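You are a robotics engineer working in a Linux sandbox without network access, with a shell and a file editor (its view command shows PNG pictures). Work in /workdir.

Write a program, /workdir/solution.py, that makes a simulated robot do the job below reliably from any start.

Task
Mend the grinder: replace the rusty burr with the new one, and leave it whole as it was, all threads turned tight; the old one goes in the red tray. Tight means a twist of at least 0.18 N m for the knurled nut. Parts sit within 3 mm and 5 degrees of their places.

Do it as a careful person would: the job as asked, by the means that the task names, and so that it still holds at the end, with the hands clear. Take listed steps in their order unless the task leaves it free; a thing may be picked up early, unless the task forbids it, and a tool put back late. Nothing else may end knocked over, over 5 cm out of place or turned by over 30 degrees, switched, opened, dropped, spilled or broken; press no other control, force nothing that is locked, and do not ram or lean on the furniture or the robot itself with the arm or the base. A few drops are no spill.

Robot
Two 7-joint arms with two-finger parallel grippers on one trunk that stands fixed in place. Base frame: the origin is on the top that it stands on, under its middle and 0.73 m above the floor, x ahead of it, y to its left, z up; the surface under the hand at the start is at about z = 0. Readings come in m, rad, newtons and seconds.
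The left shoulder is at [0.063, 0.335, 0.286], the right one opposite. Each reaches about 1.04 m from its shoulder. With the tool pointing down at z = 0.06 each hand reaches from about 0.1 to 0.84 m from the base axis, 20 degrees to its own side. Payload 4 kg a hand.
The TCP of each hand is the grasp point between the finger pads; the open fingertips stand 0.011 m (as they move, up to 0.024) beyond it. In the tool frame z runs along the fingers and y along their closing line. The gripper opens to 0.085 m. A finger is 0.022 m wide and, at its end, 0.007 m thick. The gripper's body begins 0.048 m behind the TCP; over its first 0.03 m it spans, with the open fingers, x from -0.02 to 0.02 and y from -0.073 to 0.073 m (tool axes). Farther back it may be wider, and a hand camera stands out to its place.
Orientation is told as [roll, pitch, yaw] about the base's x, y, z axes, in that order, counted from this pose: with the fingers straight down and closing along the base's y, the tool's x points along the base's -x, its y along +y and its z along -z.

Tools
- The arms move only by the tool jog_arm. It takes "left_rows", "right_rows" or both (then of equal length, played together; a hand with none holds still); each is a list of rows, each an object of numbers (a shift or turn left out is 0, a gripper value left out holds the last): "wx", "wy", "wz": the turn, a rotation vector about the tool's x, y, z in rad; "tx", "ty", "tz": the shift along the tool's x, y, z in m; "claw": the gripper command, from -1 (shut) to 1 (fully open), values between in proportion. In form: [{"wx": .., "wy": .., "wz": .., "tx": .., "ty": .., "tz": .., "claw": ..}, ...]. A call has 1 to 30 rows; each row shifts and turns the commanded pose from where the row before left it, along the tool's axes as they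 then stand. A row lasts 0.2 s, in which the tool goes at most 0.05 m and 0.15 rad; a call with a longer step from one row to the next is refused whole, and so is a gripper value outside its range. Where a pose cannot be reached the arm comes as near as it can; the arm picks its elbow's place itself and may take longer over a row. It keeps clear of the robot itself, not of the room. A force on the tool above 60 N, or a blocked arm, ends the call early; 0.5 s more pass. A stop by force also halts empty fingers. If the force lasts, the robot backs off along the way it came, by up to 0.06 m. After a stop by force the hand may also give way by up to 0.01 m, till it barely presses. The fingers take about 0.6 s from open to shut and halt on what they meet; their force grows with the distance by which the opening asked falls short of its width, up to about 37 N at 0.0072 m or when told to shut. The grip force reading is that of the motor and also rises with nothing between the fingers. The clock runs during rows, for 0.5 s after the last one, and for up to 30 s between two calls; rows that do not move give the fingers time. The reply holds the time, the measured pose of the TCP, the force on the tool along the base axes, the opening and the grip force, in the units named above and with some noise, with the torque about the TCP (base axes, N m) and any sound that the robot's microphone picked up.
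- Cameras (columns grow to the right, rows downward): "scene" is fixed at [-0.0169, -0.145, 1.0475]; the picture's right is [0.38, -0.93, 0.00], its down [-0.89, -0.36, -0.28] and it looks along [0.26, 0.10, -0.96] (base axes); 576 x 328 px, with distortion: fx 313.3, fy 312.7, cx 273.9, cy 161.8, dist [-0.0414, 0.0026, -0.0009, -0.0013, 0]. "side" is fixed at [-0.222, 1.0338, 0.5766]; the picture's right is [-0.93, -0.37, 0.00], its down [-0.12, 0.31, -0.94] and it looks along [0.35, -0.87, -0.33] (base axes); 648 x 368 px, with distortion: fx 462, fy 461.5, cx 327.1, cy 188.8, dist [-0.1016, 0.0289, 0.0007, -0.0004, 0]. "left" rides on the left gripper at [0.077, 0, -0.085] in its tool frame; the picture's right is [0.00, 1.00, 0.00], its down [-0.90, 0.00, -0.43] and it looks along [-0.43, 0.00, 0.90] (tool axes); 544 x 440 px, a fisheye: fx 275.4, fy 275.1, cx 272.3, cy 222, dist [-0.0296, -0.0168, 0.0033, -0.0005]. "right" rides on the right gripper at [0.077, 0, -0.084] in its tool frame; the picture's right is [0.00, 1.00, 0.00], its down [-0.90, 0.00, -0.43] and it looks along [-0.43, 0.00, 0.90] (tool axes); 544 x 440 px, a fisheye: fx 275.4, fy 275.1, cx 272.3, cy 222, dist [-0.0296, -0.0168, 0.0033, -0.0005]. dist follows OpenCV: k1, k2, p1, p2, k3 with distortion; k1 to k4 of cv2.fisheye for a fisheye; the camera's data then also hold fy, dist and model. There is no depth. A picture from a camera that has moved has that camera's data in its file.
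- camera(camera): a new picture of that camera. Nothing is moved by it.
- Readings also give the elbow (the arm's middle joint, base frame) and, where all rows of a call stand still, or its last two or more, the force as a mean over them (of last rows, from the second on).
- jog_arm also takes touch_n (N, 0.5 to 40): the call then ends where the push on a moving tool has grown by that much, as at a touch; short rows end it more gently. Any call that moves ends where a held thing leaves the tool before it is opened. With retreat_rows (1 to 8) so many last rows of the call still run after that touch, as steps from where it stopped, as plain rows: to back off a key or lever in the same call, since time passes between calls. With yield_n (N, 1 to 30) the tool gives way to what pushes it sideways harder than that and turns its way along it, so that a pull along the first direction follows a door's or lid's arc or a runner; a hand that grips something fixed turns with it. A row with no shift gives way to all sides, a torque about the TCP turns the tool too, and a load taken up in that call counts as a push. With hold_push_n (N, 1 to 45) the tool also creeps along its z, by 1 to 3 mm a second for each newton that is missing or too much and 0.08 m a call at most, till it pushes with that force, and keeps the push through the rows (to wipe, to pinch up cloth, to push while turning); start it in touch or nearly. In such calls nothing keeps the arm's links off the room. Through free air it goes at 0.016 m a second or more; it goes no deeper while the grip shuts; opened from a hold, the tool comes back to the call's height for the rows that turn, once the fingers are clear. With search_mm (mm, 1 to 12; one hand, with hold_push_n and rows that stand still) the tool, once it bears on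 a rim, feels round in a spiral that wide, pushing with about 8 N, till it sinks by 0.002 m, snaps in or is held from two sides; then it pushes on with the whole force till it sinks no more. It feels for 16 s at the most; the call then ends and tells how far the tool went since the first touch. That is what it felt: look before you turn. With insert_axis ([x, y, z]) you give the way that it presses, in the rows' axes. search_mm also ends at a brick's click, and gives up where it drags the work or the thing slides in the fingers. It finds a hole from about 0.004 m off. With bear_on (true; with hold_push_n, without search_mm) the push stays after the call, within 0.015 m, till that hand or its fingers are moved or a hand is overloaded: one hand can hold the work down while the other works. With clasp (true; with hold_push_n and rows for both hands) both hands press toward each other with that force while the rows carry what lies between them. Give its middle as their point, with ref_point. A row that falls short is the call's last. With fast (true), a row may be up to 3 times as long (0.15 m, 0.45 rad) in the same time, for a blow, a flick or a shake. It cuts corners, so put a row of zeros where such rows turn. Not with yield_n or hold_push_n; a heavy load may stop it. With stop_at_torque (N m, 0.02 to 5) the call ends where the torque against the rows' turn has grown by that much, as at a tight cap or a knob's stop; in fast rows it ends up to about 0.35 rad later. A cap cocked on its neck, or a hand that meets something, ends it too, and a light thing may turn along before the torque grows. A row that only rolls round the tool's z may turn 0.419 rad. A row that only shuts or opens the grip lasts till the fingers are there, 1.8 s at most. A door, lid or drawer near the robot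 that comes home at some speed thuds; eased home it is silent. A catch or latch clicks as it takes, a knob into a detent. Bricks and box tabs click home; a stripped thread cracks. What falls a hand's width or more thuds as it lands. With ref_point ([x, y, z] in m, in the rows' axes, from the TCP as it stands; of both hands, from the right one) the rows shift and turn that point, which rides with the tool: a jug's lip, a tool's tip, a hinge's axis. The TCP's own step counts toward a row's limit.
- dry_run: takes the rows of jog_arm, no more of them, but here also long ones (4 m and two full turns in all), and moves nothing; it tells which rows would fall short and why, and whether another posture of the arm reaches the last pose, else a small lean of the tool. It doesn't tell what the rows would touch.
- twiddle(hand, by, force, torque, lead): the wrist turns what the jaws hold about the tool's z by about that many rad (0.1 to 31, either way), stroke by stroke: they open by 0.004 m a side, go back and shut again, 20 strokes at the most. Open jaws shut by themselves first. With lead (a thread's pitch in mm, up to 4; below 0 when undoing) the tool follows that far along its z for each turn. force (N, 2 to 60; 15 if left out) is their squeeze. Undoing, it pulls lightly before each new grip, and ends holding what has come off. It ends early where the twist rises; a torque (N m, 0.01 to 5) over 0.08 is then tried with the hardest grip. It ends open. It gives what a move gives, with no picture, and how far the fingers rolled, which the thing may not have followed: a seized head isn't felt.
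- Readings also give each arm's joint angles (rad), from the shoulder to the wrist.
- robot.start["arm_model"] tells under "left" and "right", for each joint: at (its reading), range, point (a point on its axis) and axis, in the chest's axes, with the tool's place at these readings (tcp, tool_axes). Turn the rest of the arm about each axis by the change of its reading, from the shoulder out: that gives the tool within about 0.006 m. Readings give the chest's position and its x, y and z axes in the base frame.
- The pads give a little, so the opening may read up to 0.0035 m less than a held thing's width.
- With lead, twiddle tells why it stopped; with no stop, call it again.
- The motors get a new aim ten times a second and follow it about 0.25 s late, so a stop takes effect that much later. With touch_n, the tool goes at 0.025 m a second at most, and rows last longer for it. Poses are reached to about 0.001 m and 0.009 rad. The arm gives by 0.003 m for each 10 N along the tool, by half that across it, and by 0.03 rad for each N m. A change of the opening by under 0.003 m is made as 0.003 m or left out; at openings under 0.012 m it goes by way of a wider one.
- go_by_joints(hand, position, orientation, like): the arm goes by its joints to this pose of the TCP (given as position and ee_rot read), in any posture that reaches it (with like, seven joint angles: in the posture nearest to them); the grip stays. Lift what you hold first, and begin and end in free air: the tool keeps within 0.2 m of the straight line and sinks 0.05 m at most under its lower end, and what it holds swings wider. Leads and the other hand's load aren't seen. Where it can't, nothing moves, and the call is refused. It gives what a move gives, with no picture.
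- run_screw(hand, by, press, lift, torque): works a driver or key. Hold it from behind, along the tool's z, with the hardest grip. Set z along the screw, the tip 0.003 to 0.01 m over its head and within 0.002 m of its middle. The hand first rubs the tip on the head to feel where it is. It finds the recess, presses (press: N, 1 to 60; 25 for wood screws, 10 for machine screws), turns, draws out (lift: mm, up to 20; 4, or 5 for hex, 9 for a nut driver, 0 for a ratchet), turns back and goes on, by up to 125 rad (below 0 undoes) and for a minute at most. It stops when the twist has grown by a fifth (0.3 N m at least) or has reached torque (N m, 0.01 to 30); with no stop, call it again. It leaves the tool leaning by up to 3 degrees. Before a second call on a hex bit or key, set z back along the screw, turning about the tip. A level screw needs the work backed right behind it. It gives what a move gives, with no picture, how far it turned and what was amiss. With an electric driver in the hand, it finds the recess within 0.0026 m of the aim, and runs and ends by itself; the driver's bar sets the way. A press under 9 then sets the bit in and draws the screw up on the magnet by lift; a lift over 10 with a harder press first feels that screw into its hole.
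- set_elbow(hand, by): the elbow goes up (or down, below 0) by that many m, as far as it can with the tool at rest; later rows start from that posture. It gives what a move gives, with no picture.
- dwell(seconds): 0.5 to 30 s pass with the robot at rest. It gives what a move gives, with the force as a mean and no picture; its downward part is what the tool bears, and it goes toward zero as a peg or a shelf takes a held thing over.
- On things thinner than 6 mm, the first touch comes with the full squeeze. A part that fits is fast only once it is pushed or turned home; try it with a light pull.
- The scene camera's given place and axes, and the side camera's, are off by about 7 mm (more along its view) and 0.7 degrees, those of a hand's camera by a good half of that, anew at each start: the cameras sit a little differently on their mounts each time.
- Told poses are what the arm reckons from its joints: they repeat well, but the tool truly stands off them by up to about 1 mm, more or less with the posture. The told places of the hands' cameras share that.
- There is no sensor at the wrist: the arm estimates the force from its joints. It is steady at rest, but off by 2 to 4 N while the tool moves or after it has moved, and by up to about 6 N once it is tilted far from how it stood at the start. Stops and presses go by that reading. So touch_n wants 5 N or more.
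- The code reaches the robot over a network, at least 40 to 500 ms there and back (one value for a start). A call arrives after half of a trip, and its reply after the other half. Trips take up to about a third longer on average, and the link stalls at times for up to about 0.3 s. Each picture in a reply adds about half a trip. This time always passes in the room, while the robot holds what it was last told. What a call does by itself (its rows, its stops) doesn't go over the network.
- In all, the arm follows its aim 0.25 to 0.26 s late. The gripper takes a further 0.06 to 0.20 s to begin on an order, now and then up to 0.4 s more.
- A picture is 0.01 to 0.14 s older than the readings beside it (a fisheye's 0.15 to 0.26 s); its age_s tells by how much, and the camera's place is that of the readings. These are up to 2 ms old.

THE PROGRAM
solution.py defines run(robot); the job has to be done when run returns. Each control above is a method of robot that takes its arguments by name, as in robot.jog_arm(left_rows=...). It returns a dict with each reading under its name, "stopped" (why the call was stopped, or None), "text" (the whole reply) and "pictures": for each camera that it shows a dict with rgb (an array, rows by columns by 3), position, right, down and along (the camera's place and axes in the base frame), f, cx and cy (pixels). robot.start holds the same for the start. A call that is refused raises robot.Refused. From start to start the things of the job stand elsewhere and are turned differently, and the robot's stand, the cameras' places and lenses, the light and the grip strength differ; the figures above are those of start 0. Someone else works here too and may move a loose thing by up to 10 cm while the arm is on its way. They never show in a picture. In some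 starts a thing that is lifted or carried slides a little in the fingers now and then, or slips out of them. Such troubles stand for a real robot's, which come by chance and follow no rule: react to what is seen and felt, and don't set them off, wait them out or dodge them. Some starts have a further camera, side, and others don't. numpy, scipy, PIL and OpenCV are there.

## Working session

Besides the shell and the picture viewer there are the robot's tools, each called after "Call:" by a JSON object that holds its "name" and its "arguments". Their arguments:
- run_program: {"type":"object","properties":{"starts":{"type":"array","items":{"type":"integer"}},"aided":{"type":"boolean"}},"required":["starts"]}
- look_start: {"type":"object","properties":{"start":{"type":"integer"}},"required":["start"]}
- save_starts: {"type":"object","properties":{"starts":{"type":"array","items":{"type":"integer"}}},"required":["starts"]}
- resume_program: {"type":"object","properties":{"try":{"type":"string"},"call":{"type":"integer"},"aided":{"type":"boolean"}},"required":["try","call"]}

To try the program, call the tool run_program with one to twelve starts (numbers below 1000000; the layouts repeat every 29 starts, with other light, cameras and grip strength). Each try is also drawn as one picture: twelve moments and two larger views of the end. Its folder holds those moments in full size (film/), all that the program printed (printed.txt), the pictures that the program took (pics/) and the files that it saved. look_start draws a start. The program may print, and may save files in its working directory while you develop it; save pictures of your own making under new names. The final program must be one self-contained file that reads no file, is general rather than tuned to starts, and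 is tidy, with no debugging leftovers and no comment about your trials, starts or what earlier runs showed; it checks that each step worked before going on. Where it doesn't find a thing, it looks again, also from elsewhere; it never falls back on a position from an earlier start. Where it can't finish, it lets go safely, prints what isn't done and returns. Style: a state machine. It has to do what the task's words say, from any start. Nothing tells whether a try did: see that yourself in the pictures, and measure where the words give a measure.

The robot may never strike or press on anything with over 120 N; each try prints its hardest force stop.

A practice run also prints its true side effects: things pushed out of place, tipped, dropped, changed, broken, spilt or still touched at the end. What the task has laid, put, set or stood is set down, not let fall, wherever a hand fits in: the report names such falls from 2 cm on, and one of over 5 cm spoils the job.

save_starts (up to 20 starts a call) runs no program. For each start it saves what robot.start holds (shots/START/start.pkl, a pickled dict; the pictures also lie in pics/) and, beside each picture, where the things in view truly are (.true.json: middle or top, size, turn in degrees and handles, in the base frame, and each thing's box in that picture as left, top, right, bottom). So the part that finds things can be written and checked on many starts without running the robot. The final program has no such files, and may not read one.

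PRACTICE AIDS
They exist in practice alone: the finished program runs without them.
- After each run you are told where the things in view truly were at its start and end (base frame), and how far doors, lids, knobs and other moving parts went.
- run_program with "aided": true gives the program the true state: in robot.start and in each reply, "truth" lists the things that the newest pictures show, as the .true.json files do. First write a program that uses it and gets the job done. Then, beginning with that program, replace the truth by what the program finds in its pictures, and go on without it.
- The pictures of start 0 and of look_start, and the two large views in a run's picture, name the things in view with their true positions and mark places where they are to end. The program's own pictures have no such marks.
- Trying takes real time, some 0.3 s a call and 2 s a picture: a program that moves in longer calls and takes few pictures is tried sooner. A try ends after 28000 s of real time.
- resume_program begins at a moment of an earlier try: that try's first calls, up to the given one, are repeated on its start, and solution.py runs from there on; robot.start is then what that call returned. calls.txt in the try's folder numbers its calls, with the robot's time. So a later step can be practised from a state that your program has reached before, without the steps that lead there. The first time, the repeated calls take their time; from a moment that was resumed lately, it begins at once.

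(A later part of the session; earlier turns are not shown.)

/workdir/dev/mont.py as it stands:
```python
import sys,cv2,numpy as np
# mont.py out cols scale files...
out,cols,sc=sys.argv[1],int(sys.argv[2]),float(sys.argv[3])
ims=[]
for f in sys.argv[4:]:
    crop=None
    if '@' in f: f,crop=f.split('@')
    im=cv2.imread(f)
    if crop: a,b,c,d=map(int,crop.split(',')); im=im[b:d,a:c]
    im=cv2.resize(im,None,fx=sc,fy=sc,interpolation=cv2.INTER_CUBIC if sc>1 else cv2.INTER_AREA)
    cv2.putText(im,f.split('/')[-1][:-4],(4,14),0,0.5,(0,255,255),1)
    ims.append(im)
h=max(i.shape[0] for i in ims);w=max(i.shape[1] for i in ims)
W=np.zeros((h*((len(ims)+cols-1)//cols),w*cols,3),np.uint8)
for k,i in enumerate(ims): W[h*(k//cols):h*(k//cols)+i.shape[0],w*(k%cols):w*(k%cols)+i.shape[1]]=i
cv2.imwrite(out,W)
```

```bash
cd /workdir; cat runs/007*/printed.txt
```

```text
 t 5.8 left [0.315, 0.1506, 0.1897] [-0.2 55.  56.7] F [3.6, -2.6, -1.1] T [0.18, 0.41, -0.34] gap 0.0853 0.1 stop None
[-0.014, 0.585, 0.101, 2.018, -0.754, 1.374, 2.756]
    err [-0.5  0.4  1.3] [-0.4  0.3  0.3] [-0.22  0.12 -0.08]
top0 t 10.7 right [0.2186, -0.0117, 0.2003] [ -0.3  41.9 -60.1] F [0.1, 0.5, -0.9] T [-0.15, 0.04, 0.04] gap 0.0405 0.1 stop None
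    q [1.154, 0.363, 0.852, 2.271, -1.1, 1.199, 2.527] [0.129, -0.1928, 0.678]
    T knurled nut [0.215, -0.005, 0.172] 90.0 0 [0.164, 0.18]
    err [ 0.2 -0.4 -0.1] [-0.1  0.6 -0.2] [-0.17 -0.17  0.12]
top1 t 14.2 right [0.2149, -0.0044, 0.2398] [  -0.2    0.2 -114.9] F [0.2, 0.0, -0.2] T [0.0, 0.16, -0.18] gap 0.0405 0.1 stop None
    q [2.164, 0.606, 1.616, 1.897, -0.63, 1.33, 0.77] [-0.067, -0.1199, 0.628]
j7 0.77
 t 18.9 right [0.2152, -0.0048, 0.2394] [ 0.1  0.  46.3] F [-0.3, 0.9, 0.1] T [-0.3, -0.09, -0.2] gap 0.0405 0.0 stop None
[2.15, 0.731, 1.738, 1.895, -0.728, 1.438, -2.573]
    err [0.2 0.  0.6] [ 0.  -0.3 -0.6] [ 0.11  0.   -0.29]
shut t 22.2 right [0.2152, -0.0055, 0.1914] [ 0.  0. 46.] F [-1.8, 0.2, -0.1] T [-0.24, -0.33, 0.17] gap 0.0265 32.6 stop None
turned t 27.0 right [0.2145, -0.0049, 0.1929] [ 0.2 -0.2 -4.3] F [-2.8, 1.4, -0.4] T [-0.24, -0.18, -0.05] gap 0.0255 32.8 stop None
back t 32.1 right [0.2147, -0.0046, 0.1928] [-0.2  0.  45.9] F [-1.4, 1.3, 0.5] T [-0.21, -0.17, -0.06] gap 0.036 0.0 stop None
[2.112, 0.731, 1.6, 1.984, -0.766, 1.285, -2.576]
shut t 33.1 right [0.2149, -0.0054, 0.1933] [ 0.1  0.  46.2] F [-0.3, -0.1, 0.4] T [-0.31, -0.16, -0.06] gap 0.0269 33.0 stop None
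turned t 37.9 right [0.2152, -0.0051, 0.1946] [ 0.4 -0.4 -4.6] F [1.3, 0.6, 1.0] T [-0.1, -0.25, 0.06] gap 0.0269 33.0 stop None
back t 43.0 right [0.2145, -0.0046, 0.1944] [-0.3  0.  46.1] F [1.3, 1.5, -1.4] T [-0.27, 0.2, -0.1] gap 0.036 0.1 stop None
[2.117, 0.726, 1.6, 1.981, -0.757, 1.283, -2.583]
shut t 44.1 right [0.2151, -0.0052, 0.1943] [-0.4  0.  46.2] F [2.3, -0.1, -0.8] T [-0.4, 0.16, -0.01] gap 0.0265 32.8 stop None
turned t 48.9 right [0.2153, -0.005, 0.1954] [ 0.3 -0.4 -4.4] F [2.1, 1.9, 1.2] T [-0.29, 0.0, 0.09] gap 0.0255 33.0 stop None
back t 54.1 right [0.2141, -0.0046, 0.1947] [-0.3  0.  46.2] F [-1.3, 0.7, 0.6] T [-0.26, -0.19, 0.21] gap 0.036 0.1 stop None
[2.117, 0.745, 1.621, 1.981, -0.773, 1.304, -2.562]
shut t 55.0 right [0.2148, -0.0054, 0.1954] [-0.4  0.  46.1] F [0.1, -1.0, 1.7] T [-0.25, -0.14, -0.05] gap 0.0269 32.8 stop None
turned t 59.8 right [0.2152, -0.0049, 0.1966] [ 0.3 -0.2 -4.5] F [1.8, 1.3, 2.2] T [-0.35, -0.06, -0.07] gap 0.0269 32.8 stop None
back t 64.8 right [0.2146, -0.0044, 0.1964] [-0.1  0.2 46. ] F [-0.2, 0.3, -0.5] T [-0.11, -0.06, -0.13] gap 0.0357 0.0 stop None
[2.114, 0.737, 1.614, 1.976, -0.766, 1.304, -2.571]
shut t 65.9 right [0.215, -0.0053, 0.196] [-0.1  0.2 46.1] F [0.7, -0.9, 0.0] T [-0.2, 0.01, -0.11] gap 0.0265 32.8 stop None
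turned t 70.8 right [0.2151, -0.0051, 0.1973] [ 0.2 -0.1 -4.6] F [1.3, 1.0, 1.2] T [-0.12, -0.12, 0.02] gap 0.0265 32.7 stop None
back t 75.9 right [0.2149, -0.0052, 0.1974] [-0.4  0.  45.7] F [-0.2, 2.0, -0.6] T [-0.44, 0.05, 0.01] gap 0.0364 0.1 stop None
[2.119, 0.735, 1.62, 1.976, -0.761, 1.302, -2.58]
shut t 77.1 right [0.2149, -0.0053, 0.1971] [-0.4  0.  46.1] F [1.1, 1.2, 0.6] T [-0.53, 0.04, -0.19] gap 0.0265 32.6 stop None
turned t 81.9 right [0.2151, -0.005, 0.1985] [ 0.3 -0.3 -4.5] F [-0.3, 0.1, 1.3] T [-0.32, -0.28, -0.07] gap 0.0265 33.0 stop None
pull t 83.1 right [0.2152, -0.005, 0.1985] [ 0.2 -0.1 -4.5] F [-0.1, 1.4, -3.6] T [-0.34, -0.27, -0.1] gap 0.0265 32.6 stop None
    T iron spice grinder [0.215, -0.005, 0.089] 90.0 0 [0.0, 0.177]
    T knurled nut [0.215, -0.005, 0.178] 133.0 0 [0.17, 0.186]
back t 88.9 right [0.2143, -0.0051, 0.1981] [-0.4 -0.2 45.6] F [-0.7, 0.6, 0.0] T [-0.16, -0.07, -0.1] gap 0.0364 0.1 stop None
[2.124, 0.733, 1.621, 1.977, -0.759, 1.299, -2.585]
shut t 90.1 right [0.2145, -0.0056, 0.1977] [-0.3  0.4 46.2] F [-0.5, -0.8, 0.3] T [-0.5, -0.24, 0.07] gap 0.0269 32.9 stop None
turned t 94.9 right [0.2149, -0.0047, 0.1991] [ 0.2  0.  -4.4] F [-1.0, 0.5, 0.5] T [-0.24, 0.0, -0.11] gap 0.0269 32.7 stop None
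pull t 96.1 right [0.2149, -0.0047, 0.1991] [ 0.3  0.1 -4.4] F [-0.6, 1.3, -5.6] T [-0.17, -0.03, -0.09] gap 0.0269 33.2 stop None
    T iron spice grinder [0.215, -0.005, 0.089] 90.0 0 [0.0, 0.177]
    T knurled nut [0.215, -0.005, 0.179] 81.0 0 [0.171, 0.187]
back t 102.2 right [0.2142, -0.0047, 0.1991] [-0.4  0.  46.2] F [-0.8, 0.3, -0.8] T [-0.27, -0.14, -0.07] gap 0.036 0.0 stop None
[2.124, 0.745, 1.635, 1.974, -0.768, 1.318, -2.564]
shut t 103.4 right [0.2148, -0.0053, 0.1986] [-0.2 -0.2 46.1] F [0.0, -0.8, -0.2] T [-0.5, -0.31, 0.01] gap 0.0255 32.6 stop None
turned t 108.1 right [0.2149, -0.0048, 0.1994] [-0.1  0.  -4.6] F [-0.1, 0.7, -0.1] T [-0.29, -0.08, -0.03] gap 0.0255 32.5 stop None
pull t 109.3 right [0.2148, -0.0051, 0.2017] [-0.1  0.  -4.6] F [-0.6, 1.2, -0.6] T [-0.35, -0.03, -0.1] gap 0.0255 33.2 stop None
    T iron spice grinder [0.215, -0.005, 0.089] 90.0 0 [0.0, 0.177]
    T knurled nut [0.214, -0.005, 0.182] 31.0 0 [0.174, 0.19]
nut_up t 112.9 right [0.2139, -0.0046, 0.232] [-1.000e-01  1.000e-01 -1.591e+02] F [-0.6, 0.0, -1.7] T [-0.13, -0.09, 0.09] gap 0.0255 32.8 stop None
    q [1.285, 0.204, 0.19, 1.89, -0.045, 1.049, -0.71] [0.0902, -0.2479, 0.6979]
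    T knurled nut [0.214, -0.004, 0.212] -124.0 0 [0.204, 0.22]
over t 116.3 right [0.3395, -0.1405, 0.0366] [ 1.000e-01 -2.000e-01 -1.198e+02] F [-0.9, -1.1, -0.4] T [-0.08, -0.1, -0.07] gap 0.0255 32.7 stop None
touch t 119.0 right [0.3399, -0.14, 0.0275] [ 1.000e-01 -2.000e-01 -1.198e+02] F [-1.5, -0.4, 1.7] T [0.06, -0.27, 0.09] gap 0.0255 32.6 stop stopped in row 11 (right hand): the force on the tool changed by as much as was asked; the commanded pose now lies on the row's line, as far along as the tool got
   |right joints allow a turn about the tool's z of: [4.712, -3.84]
   |stopped in row 11 (right hand): the force on the tool changed by as much as was asked; the commanded pose now lies on the row's line, as far along as the tool got
    T iron spice grinder [0.215, -0.005, 0.089] 90.0 0 [0.0, 0.177]
    T knurled nut [0.34, -0.14, 0.008] -84.0 0 [0.0, 0.016]
    err [ 1.1 -0.9 -0.4] [-0.1  0.4 -0.4] [-0.23  0.29 -0.01]
crank0 t 126.2 right [0.2149, -0.0046, 0.2296] [ -0.2  -0.3 -90. ] F [-0.2, 1.4, -0.9] T [-0.19, -0.03, -0.19] gap 0.0401 0.0 stop None
    q [0.686, 0.262, -0.543, 1.864, 0.154, 1.063, 0.283] [0.146, -0.2679, 0.6932]
    err [ 0.2 -0.4  0.4] [-0.4  0.2 -0.5] [ 0.   -0.11 -0.01]
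crank1 t 129.5 right [0.2148, -0.0049, 0.1774] [  0.    0.2 -90. ] F [-1.1, 1.0, -0.6] T [-0.24, -0.14, 0.17] gap 0.0207 32.8 stop None
    q [0.714, 0.335, -0.52, 1.97, 0.213, 0.885, 0.225] [0.1661, -0.246, 0.684]
    T grinder crank [0.214, 0.033, 0.168] 91.0 4 [0.145, 0.191]
crank2 t 132.3 right [0.2144, -0.0045, 0.2174] [  0.    0.1 -90. ] F [-1.0, -0.6, -1.3] T [-0.08, -0.19, -0.18] gap 0.0207 33.1 stop None
    q [0.689, 0.274, -0.541, 1.897, 0.166, 1.012, 0.269] [0.149, -0.265, 0.6919]
    T hopper lid [0.215, -0.005, 0.141] 90.0 0 [0.131, 0.15]
    T grinder crank [0.214, 0.034, 0.208] 91.0 4 [0.185, 0.231]
over t 136.6 right [0.1307, 0.1, 0.0347] [  0.1   0.1 -90. ] F [-0.5, 0.5, 0.2] T [-0.23, -0.08, 0.0] gap 0.0207 32.7 stop None
touch t 139.0 right [0.1303, 0.0999, 0.0266] [  0.    0.3 -90. ] F [-0.8, 0.2, 2.8] T [-0.08, 0.02, 0.06] gap 0.0207 32.8 stop stopped in row 9 (right hand): the force on the tool changed by as much as was asked; the commanded pose now lies on the row's line, as far along as the tool got
   |right joints allow a turn about the tool's z of: [3.84, -4.014]
   |stopped in row 9 (right hand): the force on the tool changed by as much as was asked; the commanded pose now lies on the row's line, as far along as the tool got
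    T iron spice grinder [0.215, -0.005, 0.089] 90.0 0 [0.0, 0.177]
    T grinder crank [0.13, 0.137, 0.02] 90.0 0 [0.0, 0.04]
    err [ 0.6  0.7 -0.2] [-0.2  0.  -0.2] [0.11 0.23 0.19]
lid0 t 145.5 right [0.2148, -0.005, 0.2198] [ 1.000e-01 -2.000e-01 -1.198e+02] F [-0.7, 1.7, 0.7] T [-0.31, -0.16, -0.08] gap 0.0704 0.1 stop None
    q [0.815, 0.251, -0.379, 1.892, 0.11, 1.021, -0.192] [0.1349, -0.259, 0.6939]
    err [ 0.   0.3 -0.5] [-0.1 -0.3  0.2] [ 0.11 -0.23  0.19]
lid1 t 149.7 right [0.2147, -0.0051, 0.1581] [-2.000e-01 -1.000e-01 -1.199e+02] F [0.1, 0.0, -0.6] T [-0.11, -0.02, -0.08] gap 0.0527 32.8 stop None
    q [0.838, 0.349, -0.361, 2.002, 0.162, 0.819, -0.241] [0.1592, -0.228, 0.6819]
    T hopper lid [0.215, -0.005, 0.141] 90.0 0 [0.131, 0.15]
lid2 t 152.2 right [0.2153, -0.0053, 0.2186] [  -0.2    0.  -119.9] F [-0.2, 0.6, -2.7] T [-0.23, 0.03, -0.36] gap 0.0527 33.0 stop None
    q [0.805, 0.251, -0.386, 1.897, 0.106, 1.014, -0.187] [0.135, -0.26, 0.694]
    T brass hopper [0.215, -0.005, 0.112] 90.0 0 [0.087, 0.137]
    T hopper lid [0.215, -0.005, 0.201] 90.0 0 [0.191, 0.21]
over t 157.4 right [0.34, -0.2288, 0.0349] [-1.000e-01  3.000e-01 -1.199e+02] F [0.2, -0.1, 0.1] T [-0.05, 0.17, 0.11] gap 0.0527 32.7 stop None
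touch t 159.8 right [0.3396, -0.229, 0.0274] [-1.000e-01  3.000e-01 -1.199e+02] F [0.6, 1.9, 2.5] T [-0.35, 0.07, 0.08] gap 0.0527 33.0 stop stopped in row 9 (right hand): the force on the tool changed by as much as was asked; the commanded pose now lies on the row's line, as far along as the tool got
   |right joints allow a turn about the tool's z of: [5.061, -3.665]
   |stopped in row 9 (right hand): the force on the tool changed by as much as was asked; the commanded pose now lies on the row's line, as far along as the tool got
    T iron spice grinder [0.215, -0.005, 0.089] 90.0 0 [0.0, 0.177]
    T hopper lid [0.34, -0.229, 0.01] 90.0 0 [0.0, 0.019]
    err [ 0.7 -0.2 -0.4] [-0.4 -0.6  0.6] [0.06 0.17 0.08]
hop0 t 167.7 right [0.2146, -0.0056, 0.2106] [ 1.000e-01 -2.000e-01 -1.199e+02] F [0.8, 0.3, -0.4] T [-0.07, 0.09, -0.01] gap 0.0704 0.0 stop None
    q [0.791, 0.267, -0.414, 1.911, 0.127, 0.993, -0.211] [0.1413, -0.2568, 0.692]
    err [ 0.4  0.6 -1. ] [-0.6  0.3  0.7] [ 0.4  -0.23  0.14]
hop1 t 171.6 right [0.2145, -0.0046, 0.1401] [   0.4    0.2 -119.9] F [0.7, 1.9, -0.4] T [-0.35, 0.24, -0.03] gap 0.0524 33.0 stop None
    q [0.841, 0.386, -0.374, 2.03, 0.211, 0.759, -0.297] [0.168, -0.2181, 0.6772]
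    T brass hopper [0.214, -0.005, 0.112] 90.0 0 [0.087, 0.137]
    T hopper lid [0.34, -0.229, 0.01] 90.0 0 [0.0, 0.019]
hop15 t 173.6 right [0.215, -0.0056, 0.1544] [ 1.000e-01 -2.000e-01 -1.199e+02] F [-0.4, 0.0, -2.0] T [-0.12, -0.02, -0.15] gap 0.0524 32.9 stop None
    q [0.822, 0.361, -0.387, 2.005, 0.187, 0.813, -0.267] [0.1639, -0.227, 0.68]
    T ring burr [0.215, -0.005, 0.082] 90.0 0 [0.07, 0.094]
    T brass hopper [0.215, -0.006, 0.126] 90.0 1 [0.101, 0.152]
    T hopper lid [0.34, -0.229, 0.01] 90.0 0 [0.0, 0.019]
hop2 t 175.6 right [0.2158, -0.0053, 0.2441] [-3.000e-01  1.000e-01 -1.199e+02] F [0.3, 0.6, -2.9] T [-0.14, -0.02, -0.27] gap 0.0524 32.2 stop None
    q [0.764, 0.222, -0.424, 1.845, 0.096, 1.094, -0.176] [0.1288, -0.2719, 0.6972]
    T ring burr [0.215, -0.005, 0.082] 90.0 0 [0.07, 0.094]
    T brass hopper [0.215, -0.005, 0.216] 90.0 1 [0.191, 0.242]
    T hopper lid [0.34, -0.229, 0.01] 90.0 0 [0.0, 0.019]
over t 178.8 right [0.3379, -0.0402, 0.0606] [   0.    -0.2 -119.9] F [0.5, 1.0, 0.4] T [-0.43, 0.09, 0.03] gap 0.0524 32.6 stop None
touch t 181.2 right [0.339, -0.0399, 0.0532] [   0.    -0.2 -119.9] F [-0.8, 0.2, 2.7] T [-0.13, -0.16, -0.05] gap 0.0524 33.0 stop stopped in row 9 (right hand): the force on the tool changed by as much as was asked; the commanded pose now lies on the row's line, as far along as the tool got
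   |right joints allow a turn about the tool's z of: [4.363, -3.84]
   |stopped in row 9 (right hand): the force on the tool changed by as much as was asked; the commanded pose now lies on the row's line, as far along as the tool got
    T iron spice grinder [0.215, -0.005, 0.089] 90.0 0 [0.0, 0.177]
    T brass hopper [0.339, -0.04, 0.025] 90.0 0 [0.0, 0.05]
    err [-0.3 -0.4  0.4] [-0.6  0.3 -0.9] [-0.43 -0.23 -0.16]
ring0 t 188.0 right [0.2179, -0.0108, 0.1991] [ -0.6  42.2 -60.2] F [-0.4, 0.1, -0.7] T [0.25, -0.04, 0.02] gap 0.0649 0.1 stop None
    q [-0.353, 0.593, -1.171, 2.225, -0.358, 0.545, 1.686] [0.273, -0.4179, 0.6381]
    err [1.3 0.2 0.7] [ 0.2 -0.2  0.5] [ 0.32 -0.05 -0.16]
ring05 t 190.7 right [0.2187, -0.0113, 0.1031] [  0.2  42.1 -60.2] F [-1.7, 0.4, -1.5] T [0.0, -0.07, -0.32] gap 0.0649 0.1 stop None
    q [-0.194, 0.859, -0.99, 2.33, -0.246, 0.202, 1.759] [0.3669, -0.3992, 0.5649]
ring1 t 192.6 right [0.2185, -0.0114, 0.103] [  0.1  42.1 -60.2] F [-1.5, 0.8, -1.3] T [-0.05, -0.06, -0.31] gap 0.0452 32.3 stop None
    q [-0.194, 0.859, -0.99, 2.33, -0.244, 0.202, 1.758] [0.368, -0.3991, 0.5649]
    T ring burr [0.215, -0.005, 0.082] 90.0 0 [0.07, 0.094]
ring15 t 194.7 right [0.2179, -0.0112, 0.1224] [  0.1  42.  -59.7] F [-1.4, -0.3, -3.2] T [0.11, -0.01, -0.44] gap 0.0452 32.8 stop None
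    q [-0.22, 0.803, -1.026, 2.314, -0.257, 0.271, 1.735] [0.35, -0.403, 0.582]
    T new burr [0.204, 0.248, 0.019] -75.0 0 [0.004, 0.034]
    T ring burr [0.214, -0.005, 0.101] 91.0 0 [0.089, 0.113]
    T rusty burr [0.215, -0.005, 0.085] 90.0 0 [0.07, 0.1]
ring2 t 196.9 right [0.2187, -0.0113, 0.228] [ -0.4  41.9 -60.6] F [0.1, 0.3, -3.4] T [0.04, 0.13, -0.18] gap 0.0452 32.8 stop None
    q [-0.424, 0.515, -1.234, 2.185, -0.389, 0.644, 1.662] [0.24, -0.422, 0.6549]
    T new burr [0.204, 0.248, 0.019] -75.0 0 [0.004, 0.034]
    T ring burr [0.215, -0.005, 0.207] 90.0 0 [0.195, 0.219]
    T rusty burr [0.215, -0.005, 0.085] 90.0 0 [0.07, 0.1]
over t 200.1 right [0.3412, 0.0699, 0.0404] [  0.1  42.  -89.8] F [-0.4, 1.1, -1.7] T [-0.19, -0.13, -0.1] gap 0.0452 32.5 stop None
touch t 202.6 right [0.3409, 0.0703, 0.0329] [  0.1  42.  -89.8] F [-0.3, 1.9, 1.5] T [-0.46, 0.09, -0.06] gap 0.0452 32.0 stop stopped in row 10 (right hand): the force on the tool changed by as much as was asked; the commanded pose now lies on the row's line, as far along as the tool got
   |right joints allow a turn about the tool's z of: [5.934, -3.316]
   |stopped in row 10 (right hand): the force on the tool changed by as much as was asked; the commanded pose now lies on the row's line, as far along as the tool got
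    T iron spice grinder [0.215, -0.005, 0.089] 90.0 0 [0.0, 0.177]
    T ring burr [0.341, 0.077, 0.012] 61.0 0 [0.0, 0.024]
    err [-0.2  0.1 -0.3] [ 0.1  0.9 -0.4] [-0.33  0.12 -0.08]
burr0 t 208.3 right [0.2191, -0.011, 0.1996] [ -0.4  41.9 -60.1] F [0.1, 2.0, -1.2] T [-0.23, 0.23, 0.09] gap 0.0401 0.1 stop None
    q [-0.358, 0.593, -1.178, 2.222, -0.34, 0.548, 1.669] [0.2721, -0.4201, 0.638]
    T new burr [0.204, 0.248, 0.019] -75.0 0 [0.004, 0.034]
    T ring burr [0.341, 0.077, 0.012] 61.0 0 [0.0, 0.024]
    T rusty burr [0.215, -0.005, 0.085] 90.0 0 [0.07, 0.1]
    err [ 1.5 -0.2 -0. ] [-0.8  0.2  0.1] [ 0.26  0.06 -0.16]
burr05 t 212.4 right [0.2182, -0.0117, 0.1167] [  0.1  41.9 -60.2] F [0.7, -0.6, -1.1] T [0.02, 0.12, -0.01] gap 0.0401 0.1 stop None
    q [-0.213, 0.817, -1.018, 2.323, -0.248, 0.244, 1.73] [0.3539, -0.402, 0.5778]
burr1 t 213.7 right [0.2183, -0.0125, 0.1175] [  0.1  42.2 -60.2] F [0.4, 0.5, -0.7] T [0.15, 0.18, -0.09] gap 0.015 32.9 stop None
    q [-0.223, 0.822, -1.023, 2.323, -0.246, 0.246, 1.733] [0.3552, -0.4049, 0.576]
    T new burr [0.204, 0.248, 0.019] -75.0 0 [0.004, 0.034]
    T ring burr [0.341, 0.077, 0.012] 61.0 0 [0.0, 0.024]
    T rusty burr [0.215, -0.005, 0.085] 96.0 0 [0.07, 0.1]
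burr15 t 215.9 right [0.2187, -0.0119, 0.1362] [  0.2  42.2 -60.1] F [-0.3, 0.1, -2.0] T [-0.03, -0.02, -0.42] gap 0.015 33.2 stop None
    q [-0.239, 0.752, -1.037, 2.309, -0.337, 0.314, 1.787] [0.3339, -0.4051, 0.597]
    T new burr [0.204, 0.248, 0.019] -75.0 0 [0.004, 0.034]
    T ring burr [0.341, 0.077, 0.012] 61.0 0 [0.0, 0.024]
    T rusty burr [0.215, -0.005, 0.104] 96.0 0 [0.089, 0.119]
burr2 t 218.0 right [0.2187, -0.0111, 0.2416] [  0.   41.9 -59.9] F [-0.7, -0.4, -2.9] T [-0.02, 0.13, -0.29] gap 0.015 32.9 stop None
    q [-0.452, 0.478, -1.25, 2.161, -0.415, 0.698, 1.677] [0.2251, -0.4211, 0.6619]
    T new burr [0.204, 0.248, 0.019] -75.0 0 [0.004, 0.034]
    T ring burr [0.341, 0.077, 0.012] 61.0 0 [0.0, 0.024]
    T rusty burr [0.215, -0.004, 0.209] 97.0 0 [0.194, 0.224]
over t 223.3 right [0.206, -0.2701, 0.0597] [ -0.2  41.9 -20.1] F [-1.8, 2.5, -2.3] T [-0.32, -0.02, 0.17] gap 0.015 33.1 stop None
touch t 225.9 right [0.2054, -0.2689, 0.0513] [ -0.2  41.9 -20.1] F [-1.5, 1.2, -0.8] T [-0.01, 0.07, 0.11] gap 0.015 32.8 stop stopped in row 10 (right hand): the force on the tool changed by as much as was asked; the commanded pose now lies on the row's line, as far along as the tool got
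   |right joints allow a turn about the tool's z of: [6.283, -1.92]
   |stopped in row 10 (right hand): the force on the tool changed by as much as was asked; the commanded pose now lies on the row's line, as far along as the tool got
    T iron spice grinder [0.215, -0.005, 0.089] 90.0 0 [0.0, 0.177]
    T new burr [0.204, 0.248, 0.019] -75.0 0 [0.004, 0.034]
    T ring burr [0.341, 0.077, 0.012] 61.0 0 [0.0, 0.024]
    T rusty burr [0.198, -0.266, 0.019] 137.0 0 [0.004, 0.034]
[-0.705, 0.97, -1.03, 2.192, 0.407, 1.058, 2.128] [0.316, -0.56, 0.528]
    err [-0.3 -0.4  0.3] [0.7 0.5 0.7] [ 0.36 -0.28 -0.2 ]
bare t 232.8 right [0.2197, -0.0114, 0.2007] [  0.2  42.3 -60.3] F [-0.1, -0.5, -1.1] T [0.06, -0.02, -0.14] gap 0.0401 0.1 stop None
    q [-0.391, 0.625, -1.232, 2.232, -0.274, 0.517, 1.599] [0.2789, -0.4309, 0.631]
    T new burr [0.204, 0.248, 0.019] -75.0 0 [0.004, 0.034]
    T ring burr [0.341, 0.077, 0.012] 61.0 0 [0.0, 0.024]
    T rusty burr [0.198, -0.266, 0.019] 137.0 0 [0.004, 0.034]
    err [ 0.5  0.3 -0.8] [0.1 0.1 0.7] [0.22 0.23 0.01]
bare1 t 235.0 right [0.2191, -0.0118, 0.1207] [  0.2  41.8 -60. ] F [-0.8, -0.5, -0.5] T [-0.07, -0.04, -0.27] gap 0.0401 0.0 stop None
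    q [-0.229, 0.817, -1.044, 2.316, -0.173, 0.255, 1.649] [0.3529, -0.4069, 0.578]
    err [-0.4 -1.  -0.3] [ 0.2  0.4 -0.1] [-0.24 -0.17  0.14]
```

```bash
cd /workdir/runs/007_start2; C=@152,100,392,380; D=@172,20,372,300; python3 ../../dev/mont.py /tmp/m.png 4 2 r_top0.png$C r_ring0.png$C r_ring1.png$C r_ring2.png$C r_burr0.png$C r_burr1.png$C r_burr2.png$C r_bare.png$C r_bare1.png$C r_ring_left.png$C r_burr_left.png$C r_hop0.png$C;  python3 ../../dev/mont.py /tmp/m2.png 5 2 l_crank2.png$D l_lid2.png$D l_hop15.png$D l_hop2.png$D l_ring05.png$D l_ring15.png$D l_burr05.png$D l_burr15.png$D l_burr2.png$D l_bare.png$D
```

```text
(no output)
```

View /tmp/m.png

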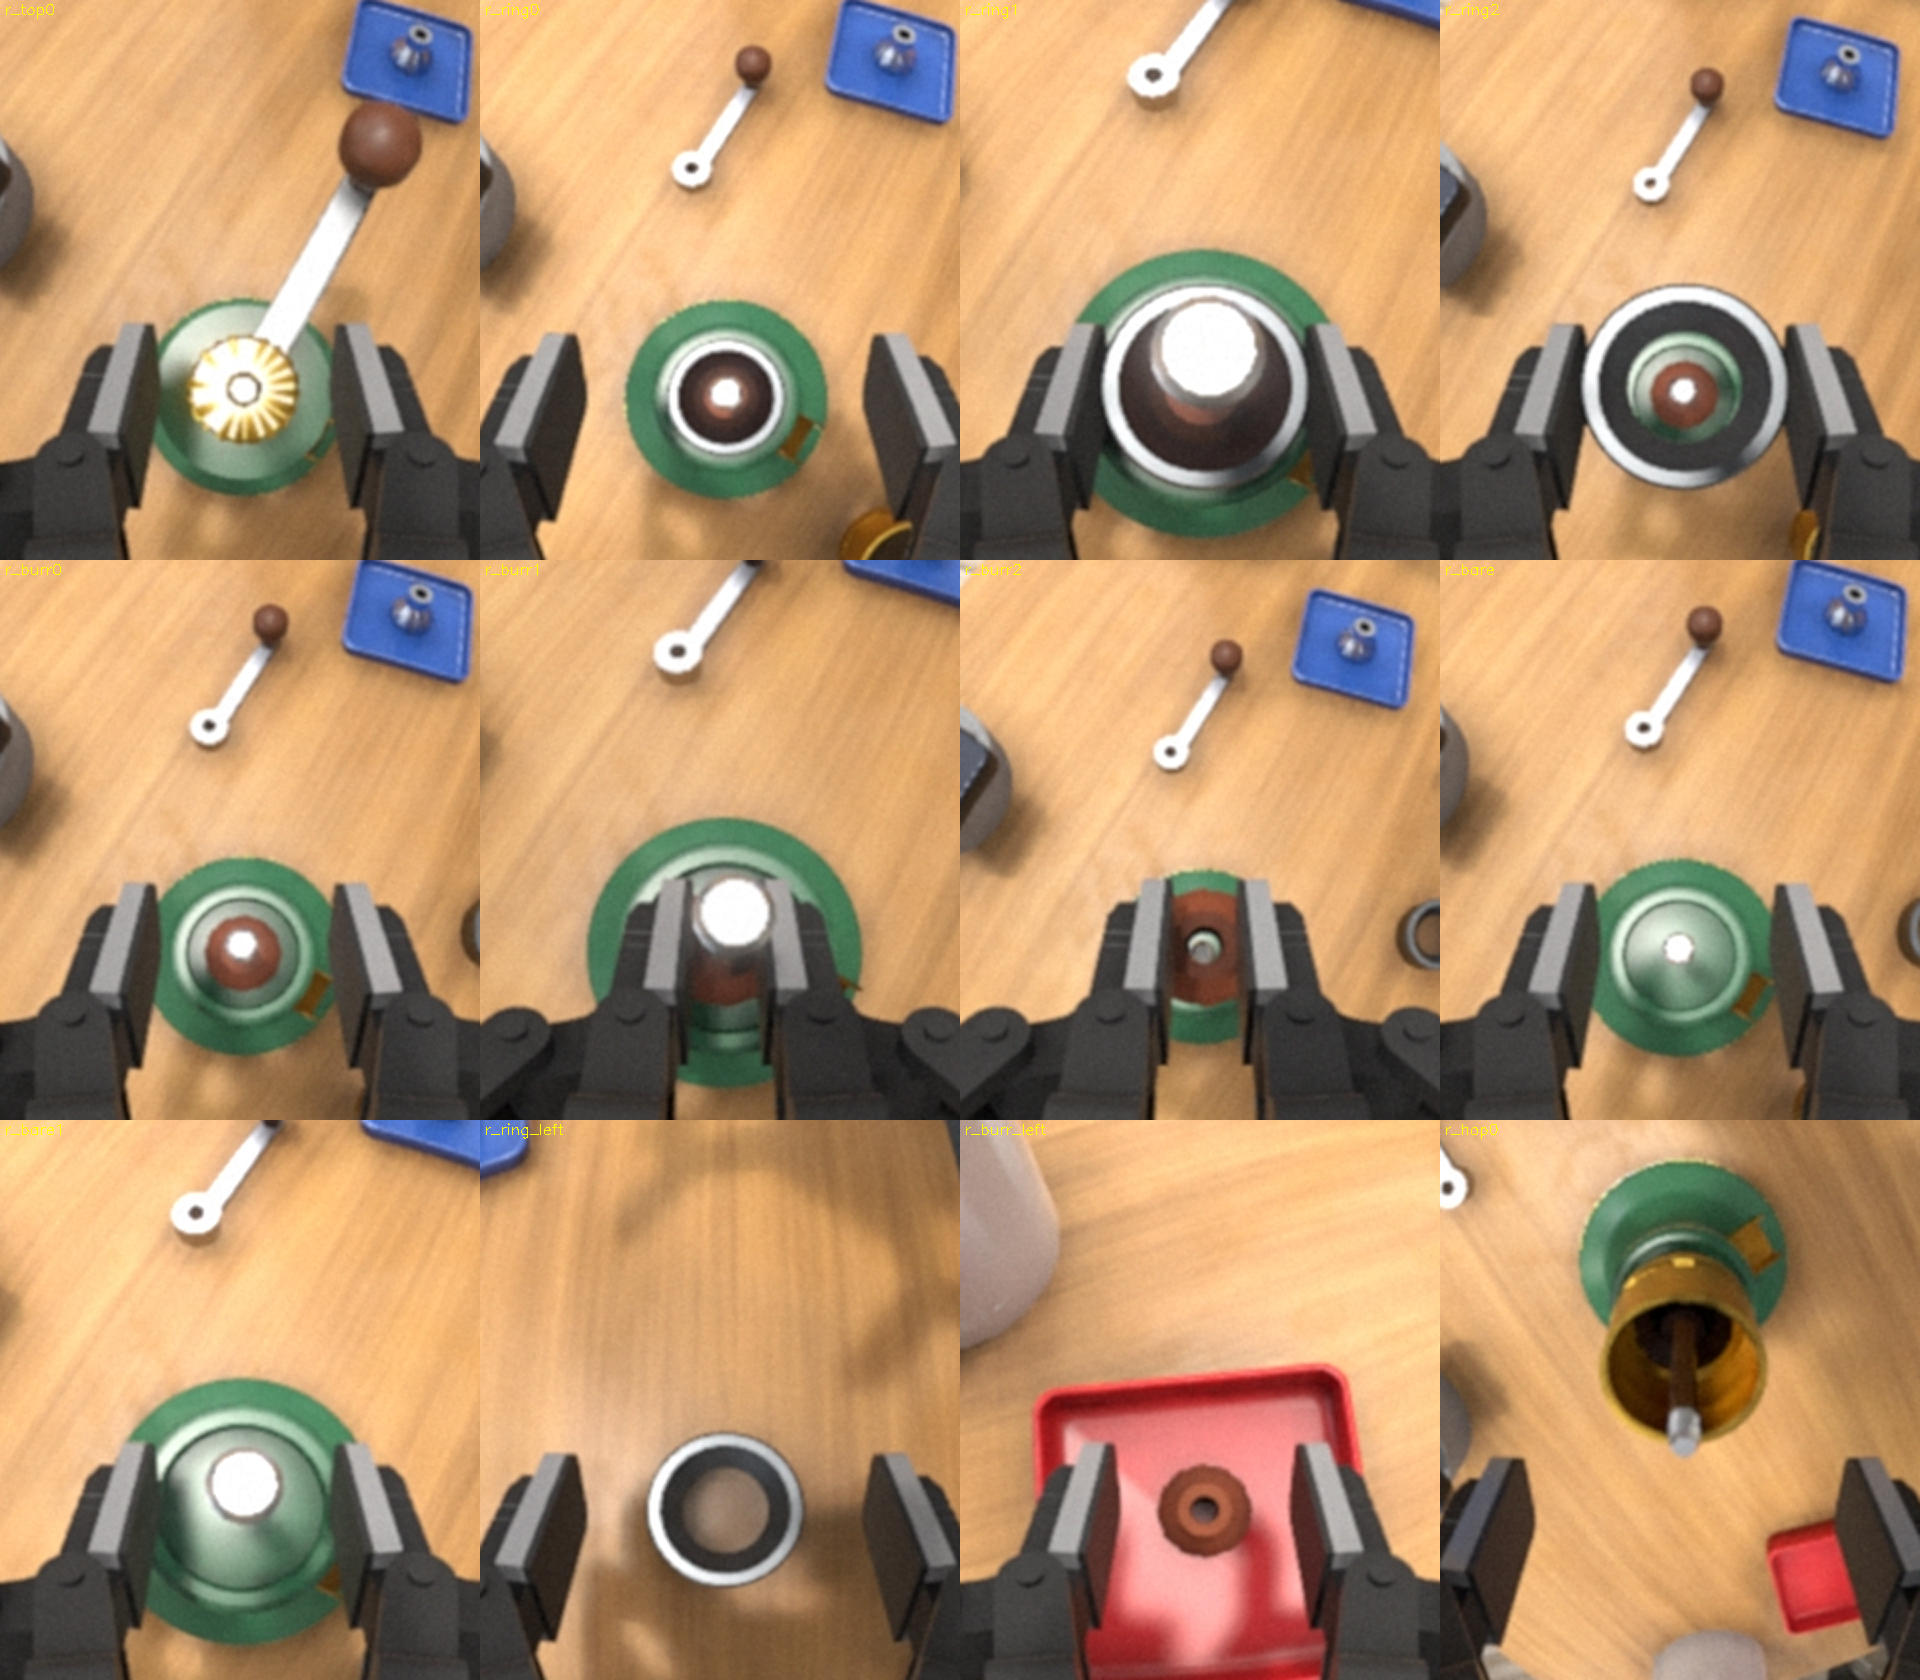

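View /tmp/m2.png

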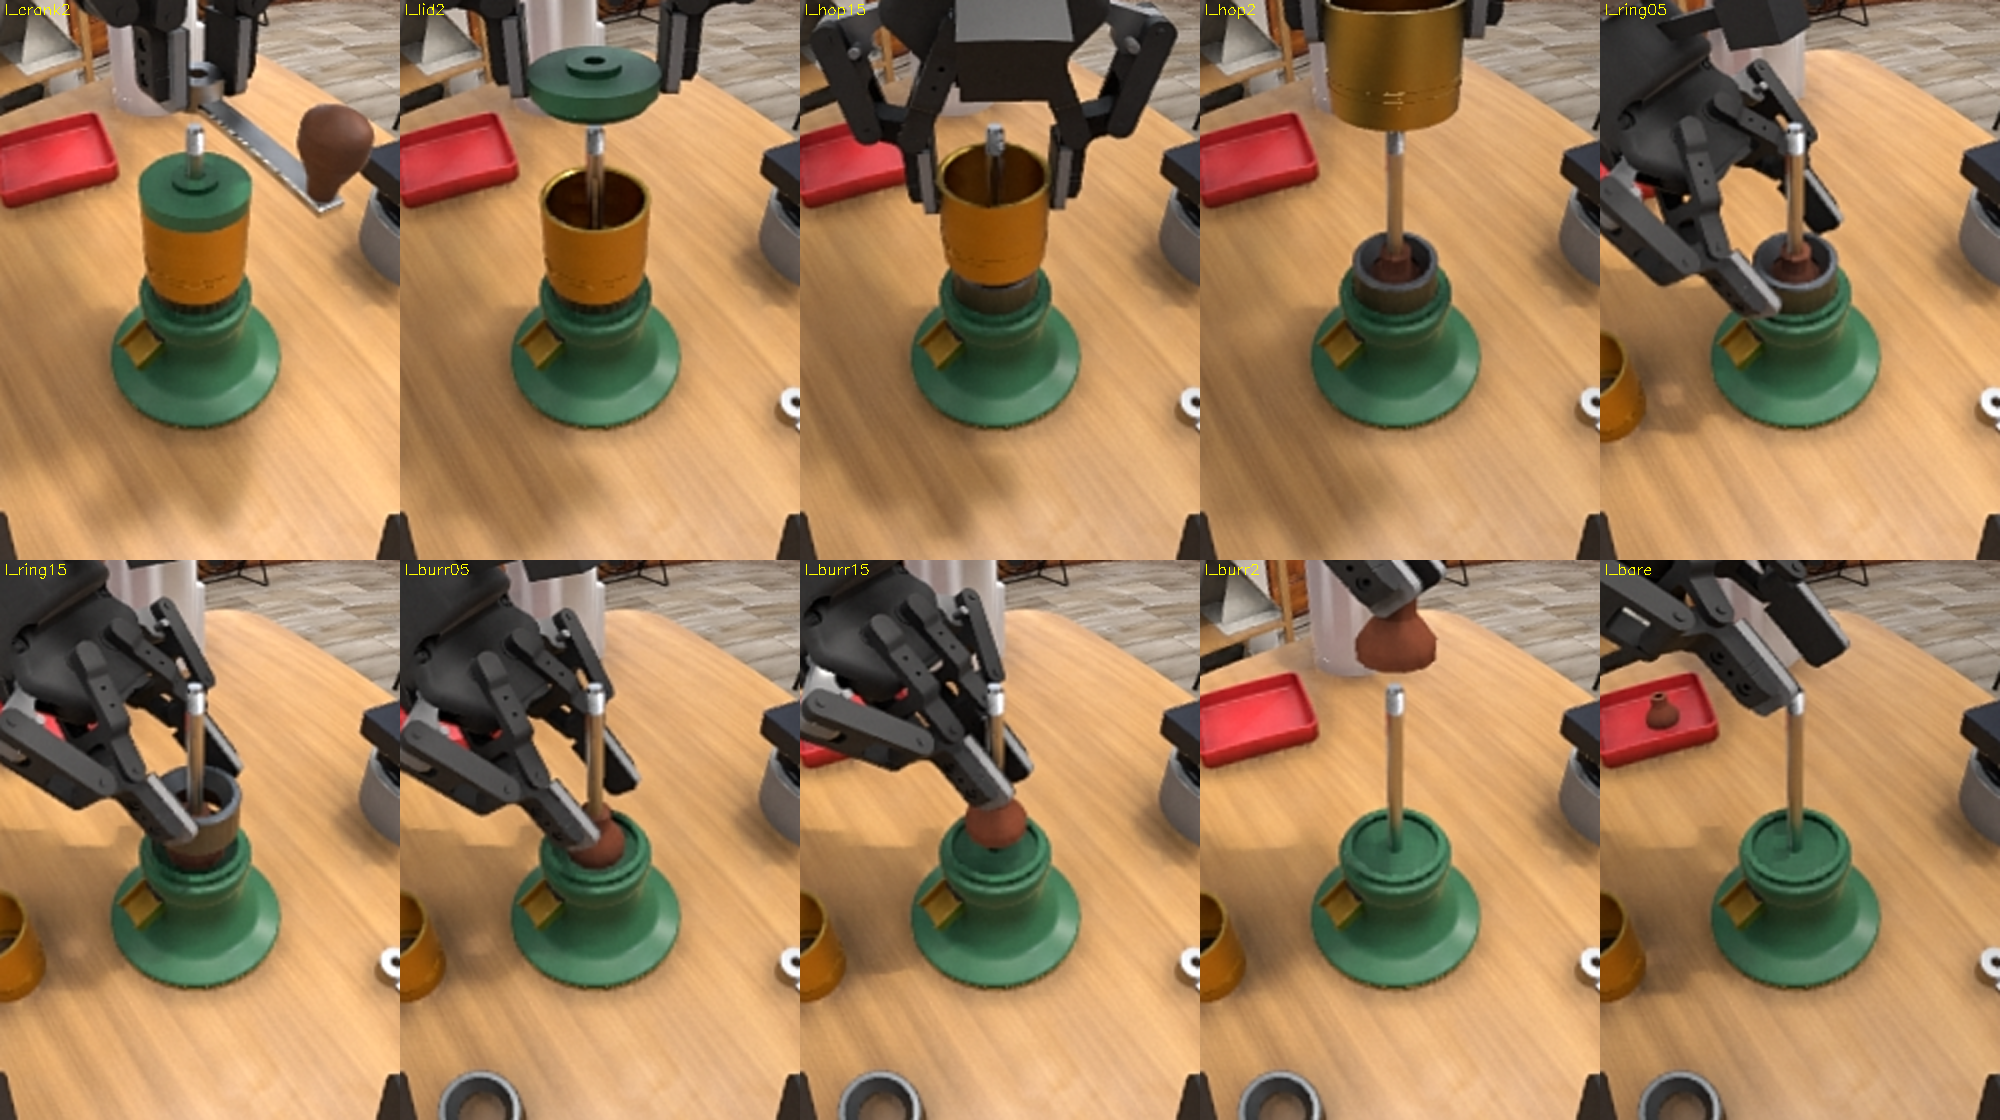

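```bash
cd /workdir/runs/007_start2; C=@152,100,392,380; python3 ../../dev/mont.py /tmp/m.png 4 2 r_top1.png$C r_nut_up.png$C r_nut_left.png$C r_crank0.png$C r_crank2.png$C "r_grinder crank_left.png$C" r_lid0.png$C r_lid2.png$C r_lid_left.png$C r_hop2.png$C r_brass_left.png$C r_u6.png$C
```

```text
(no output)
```

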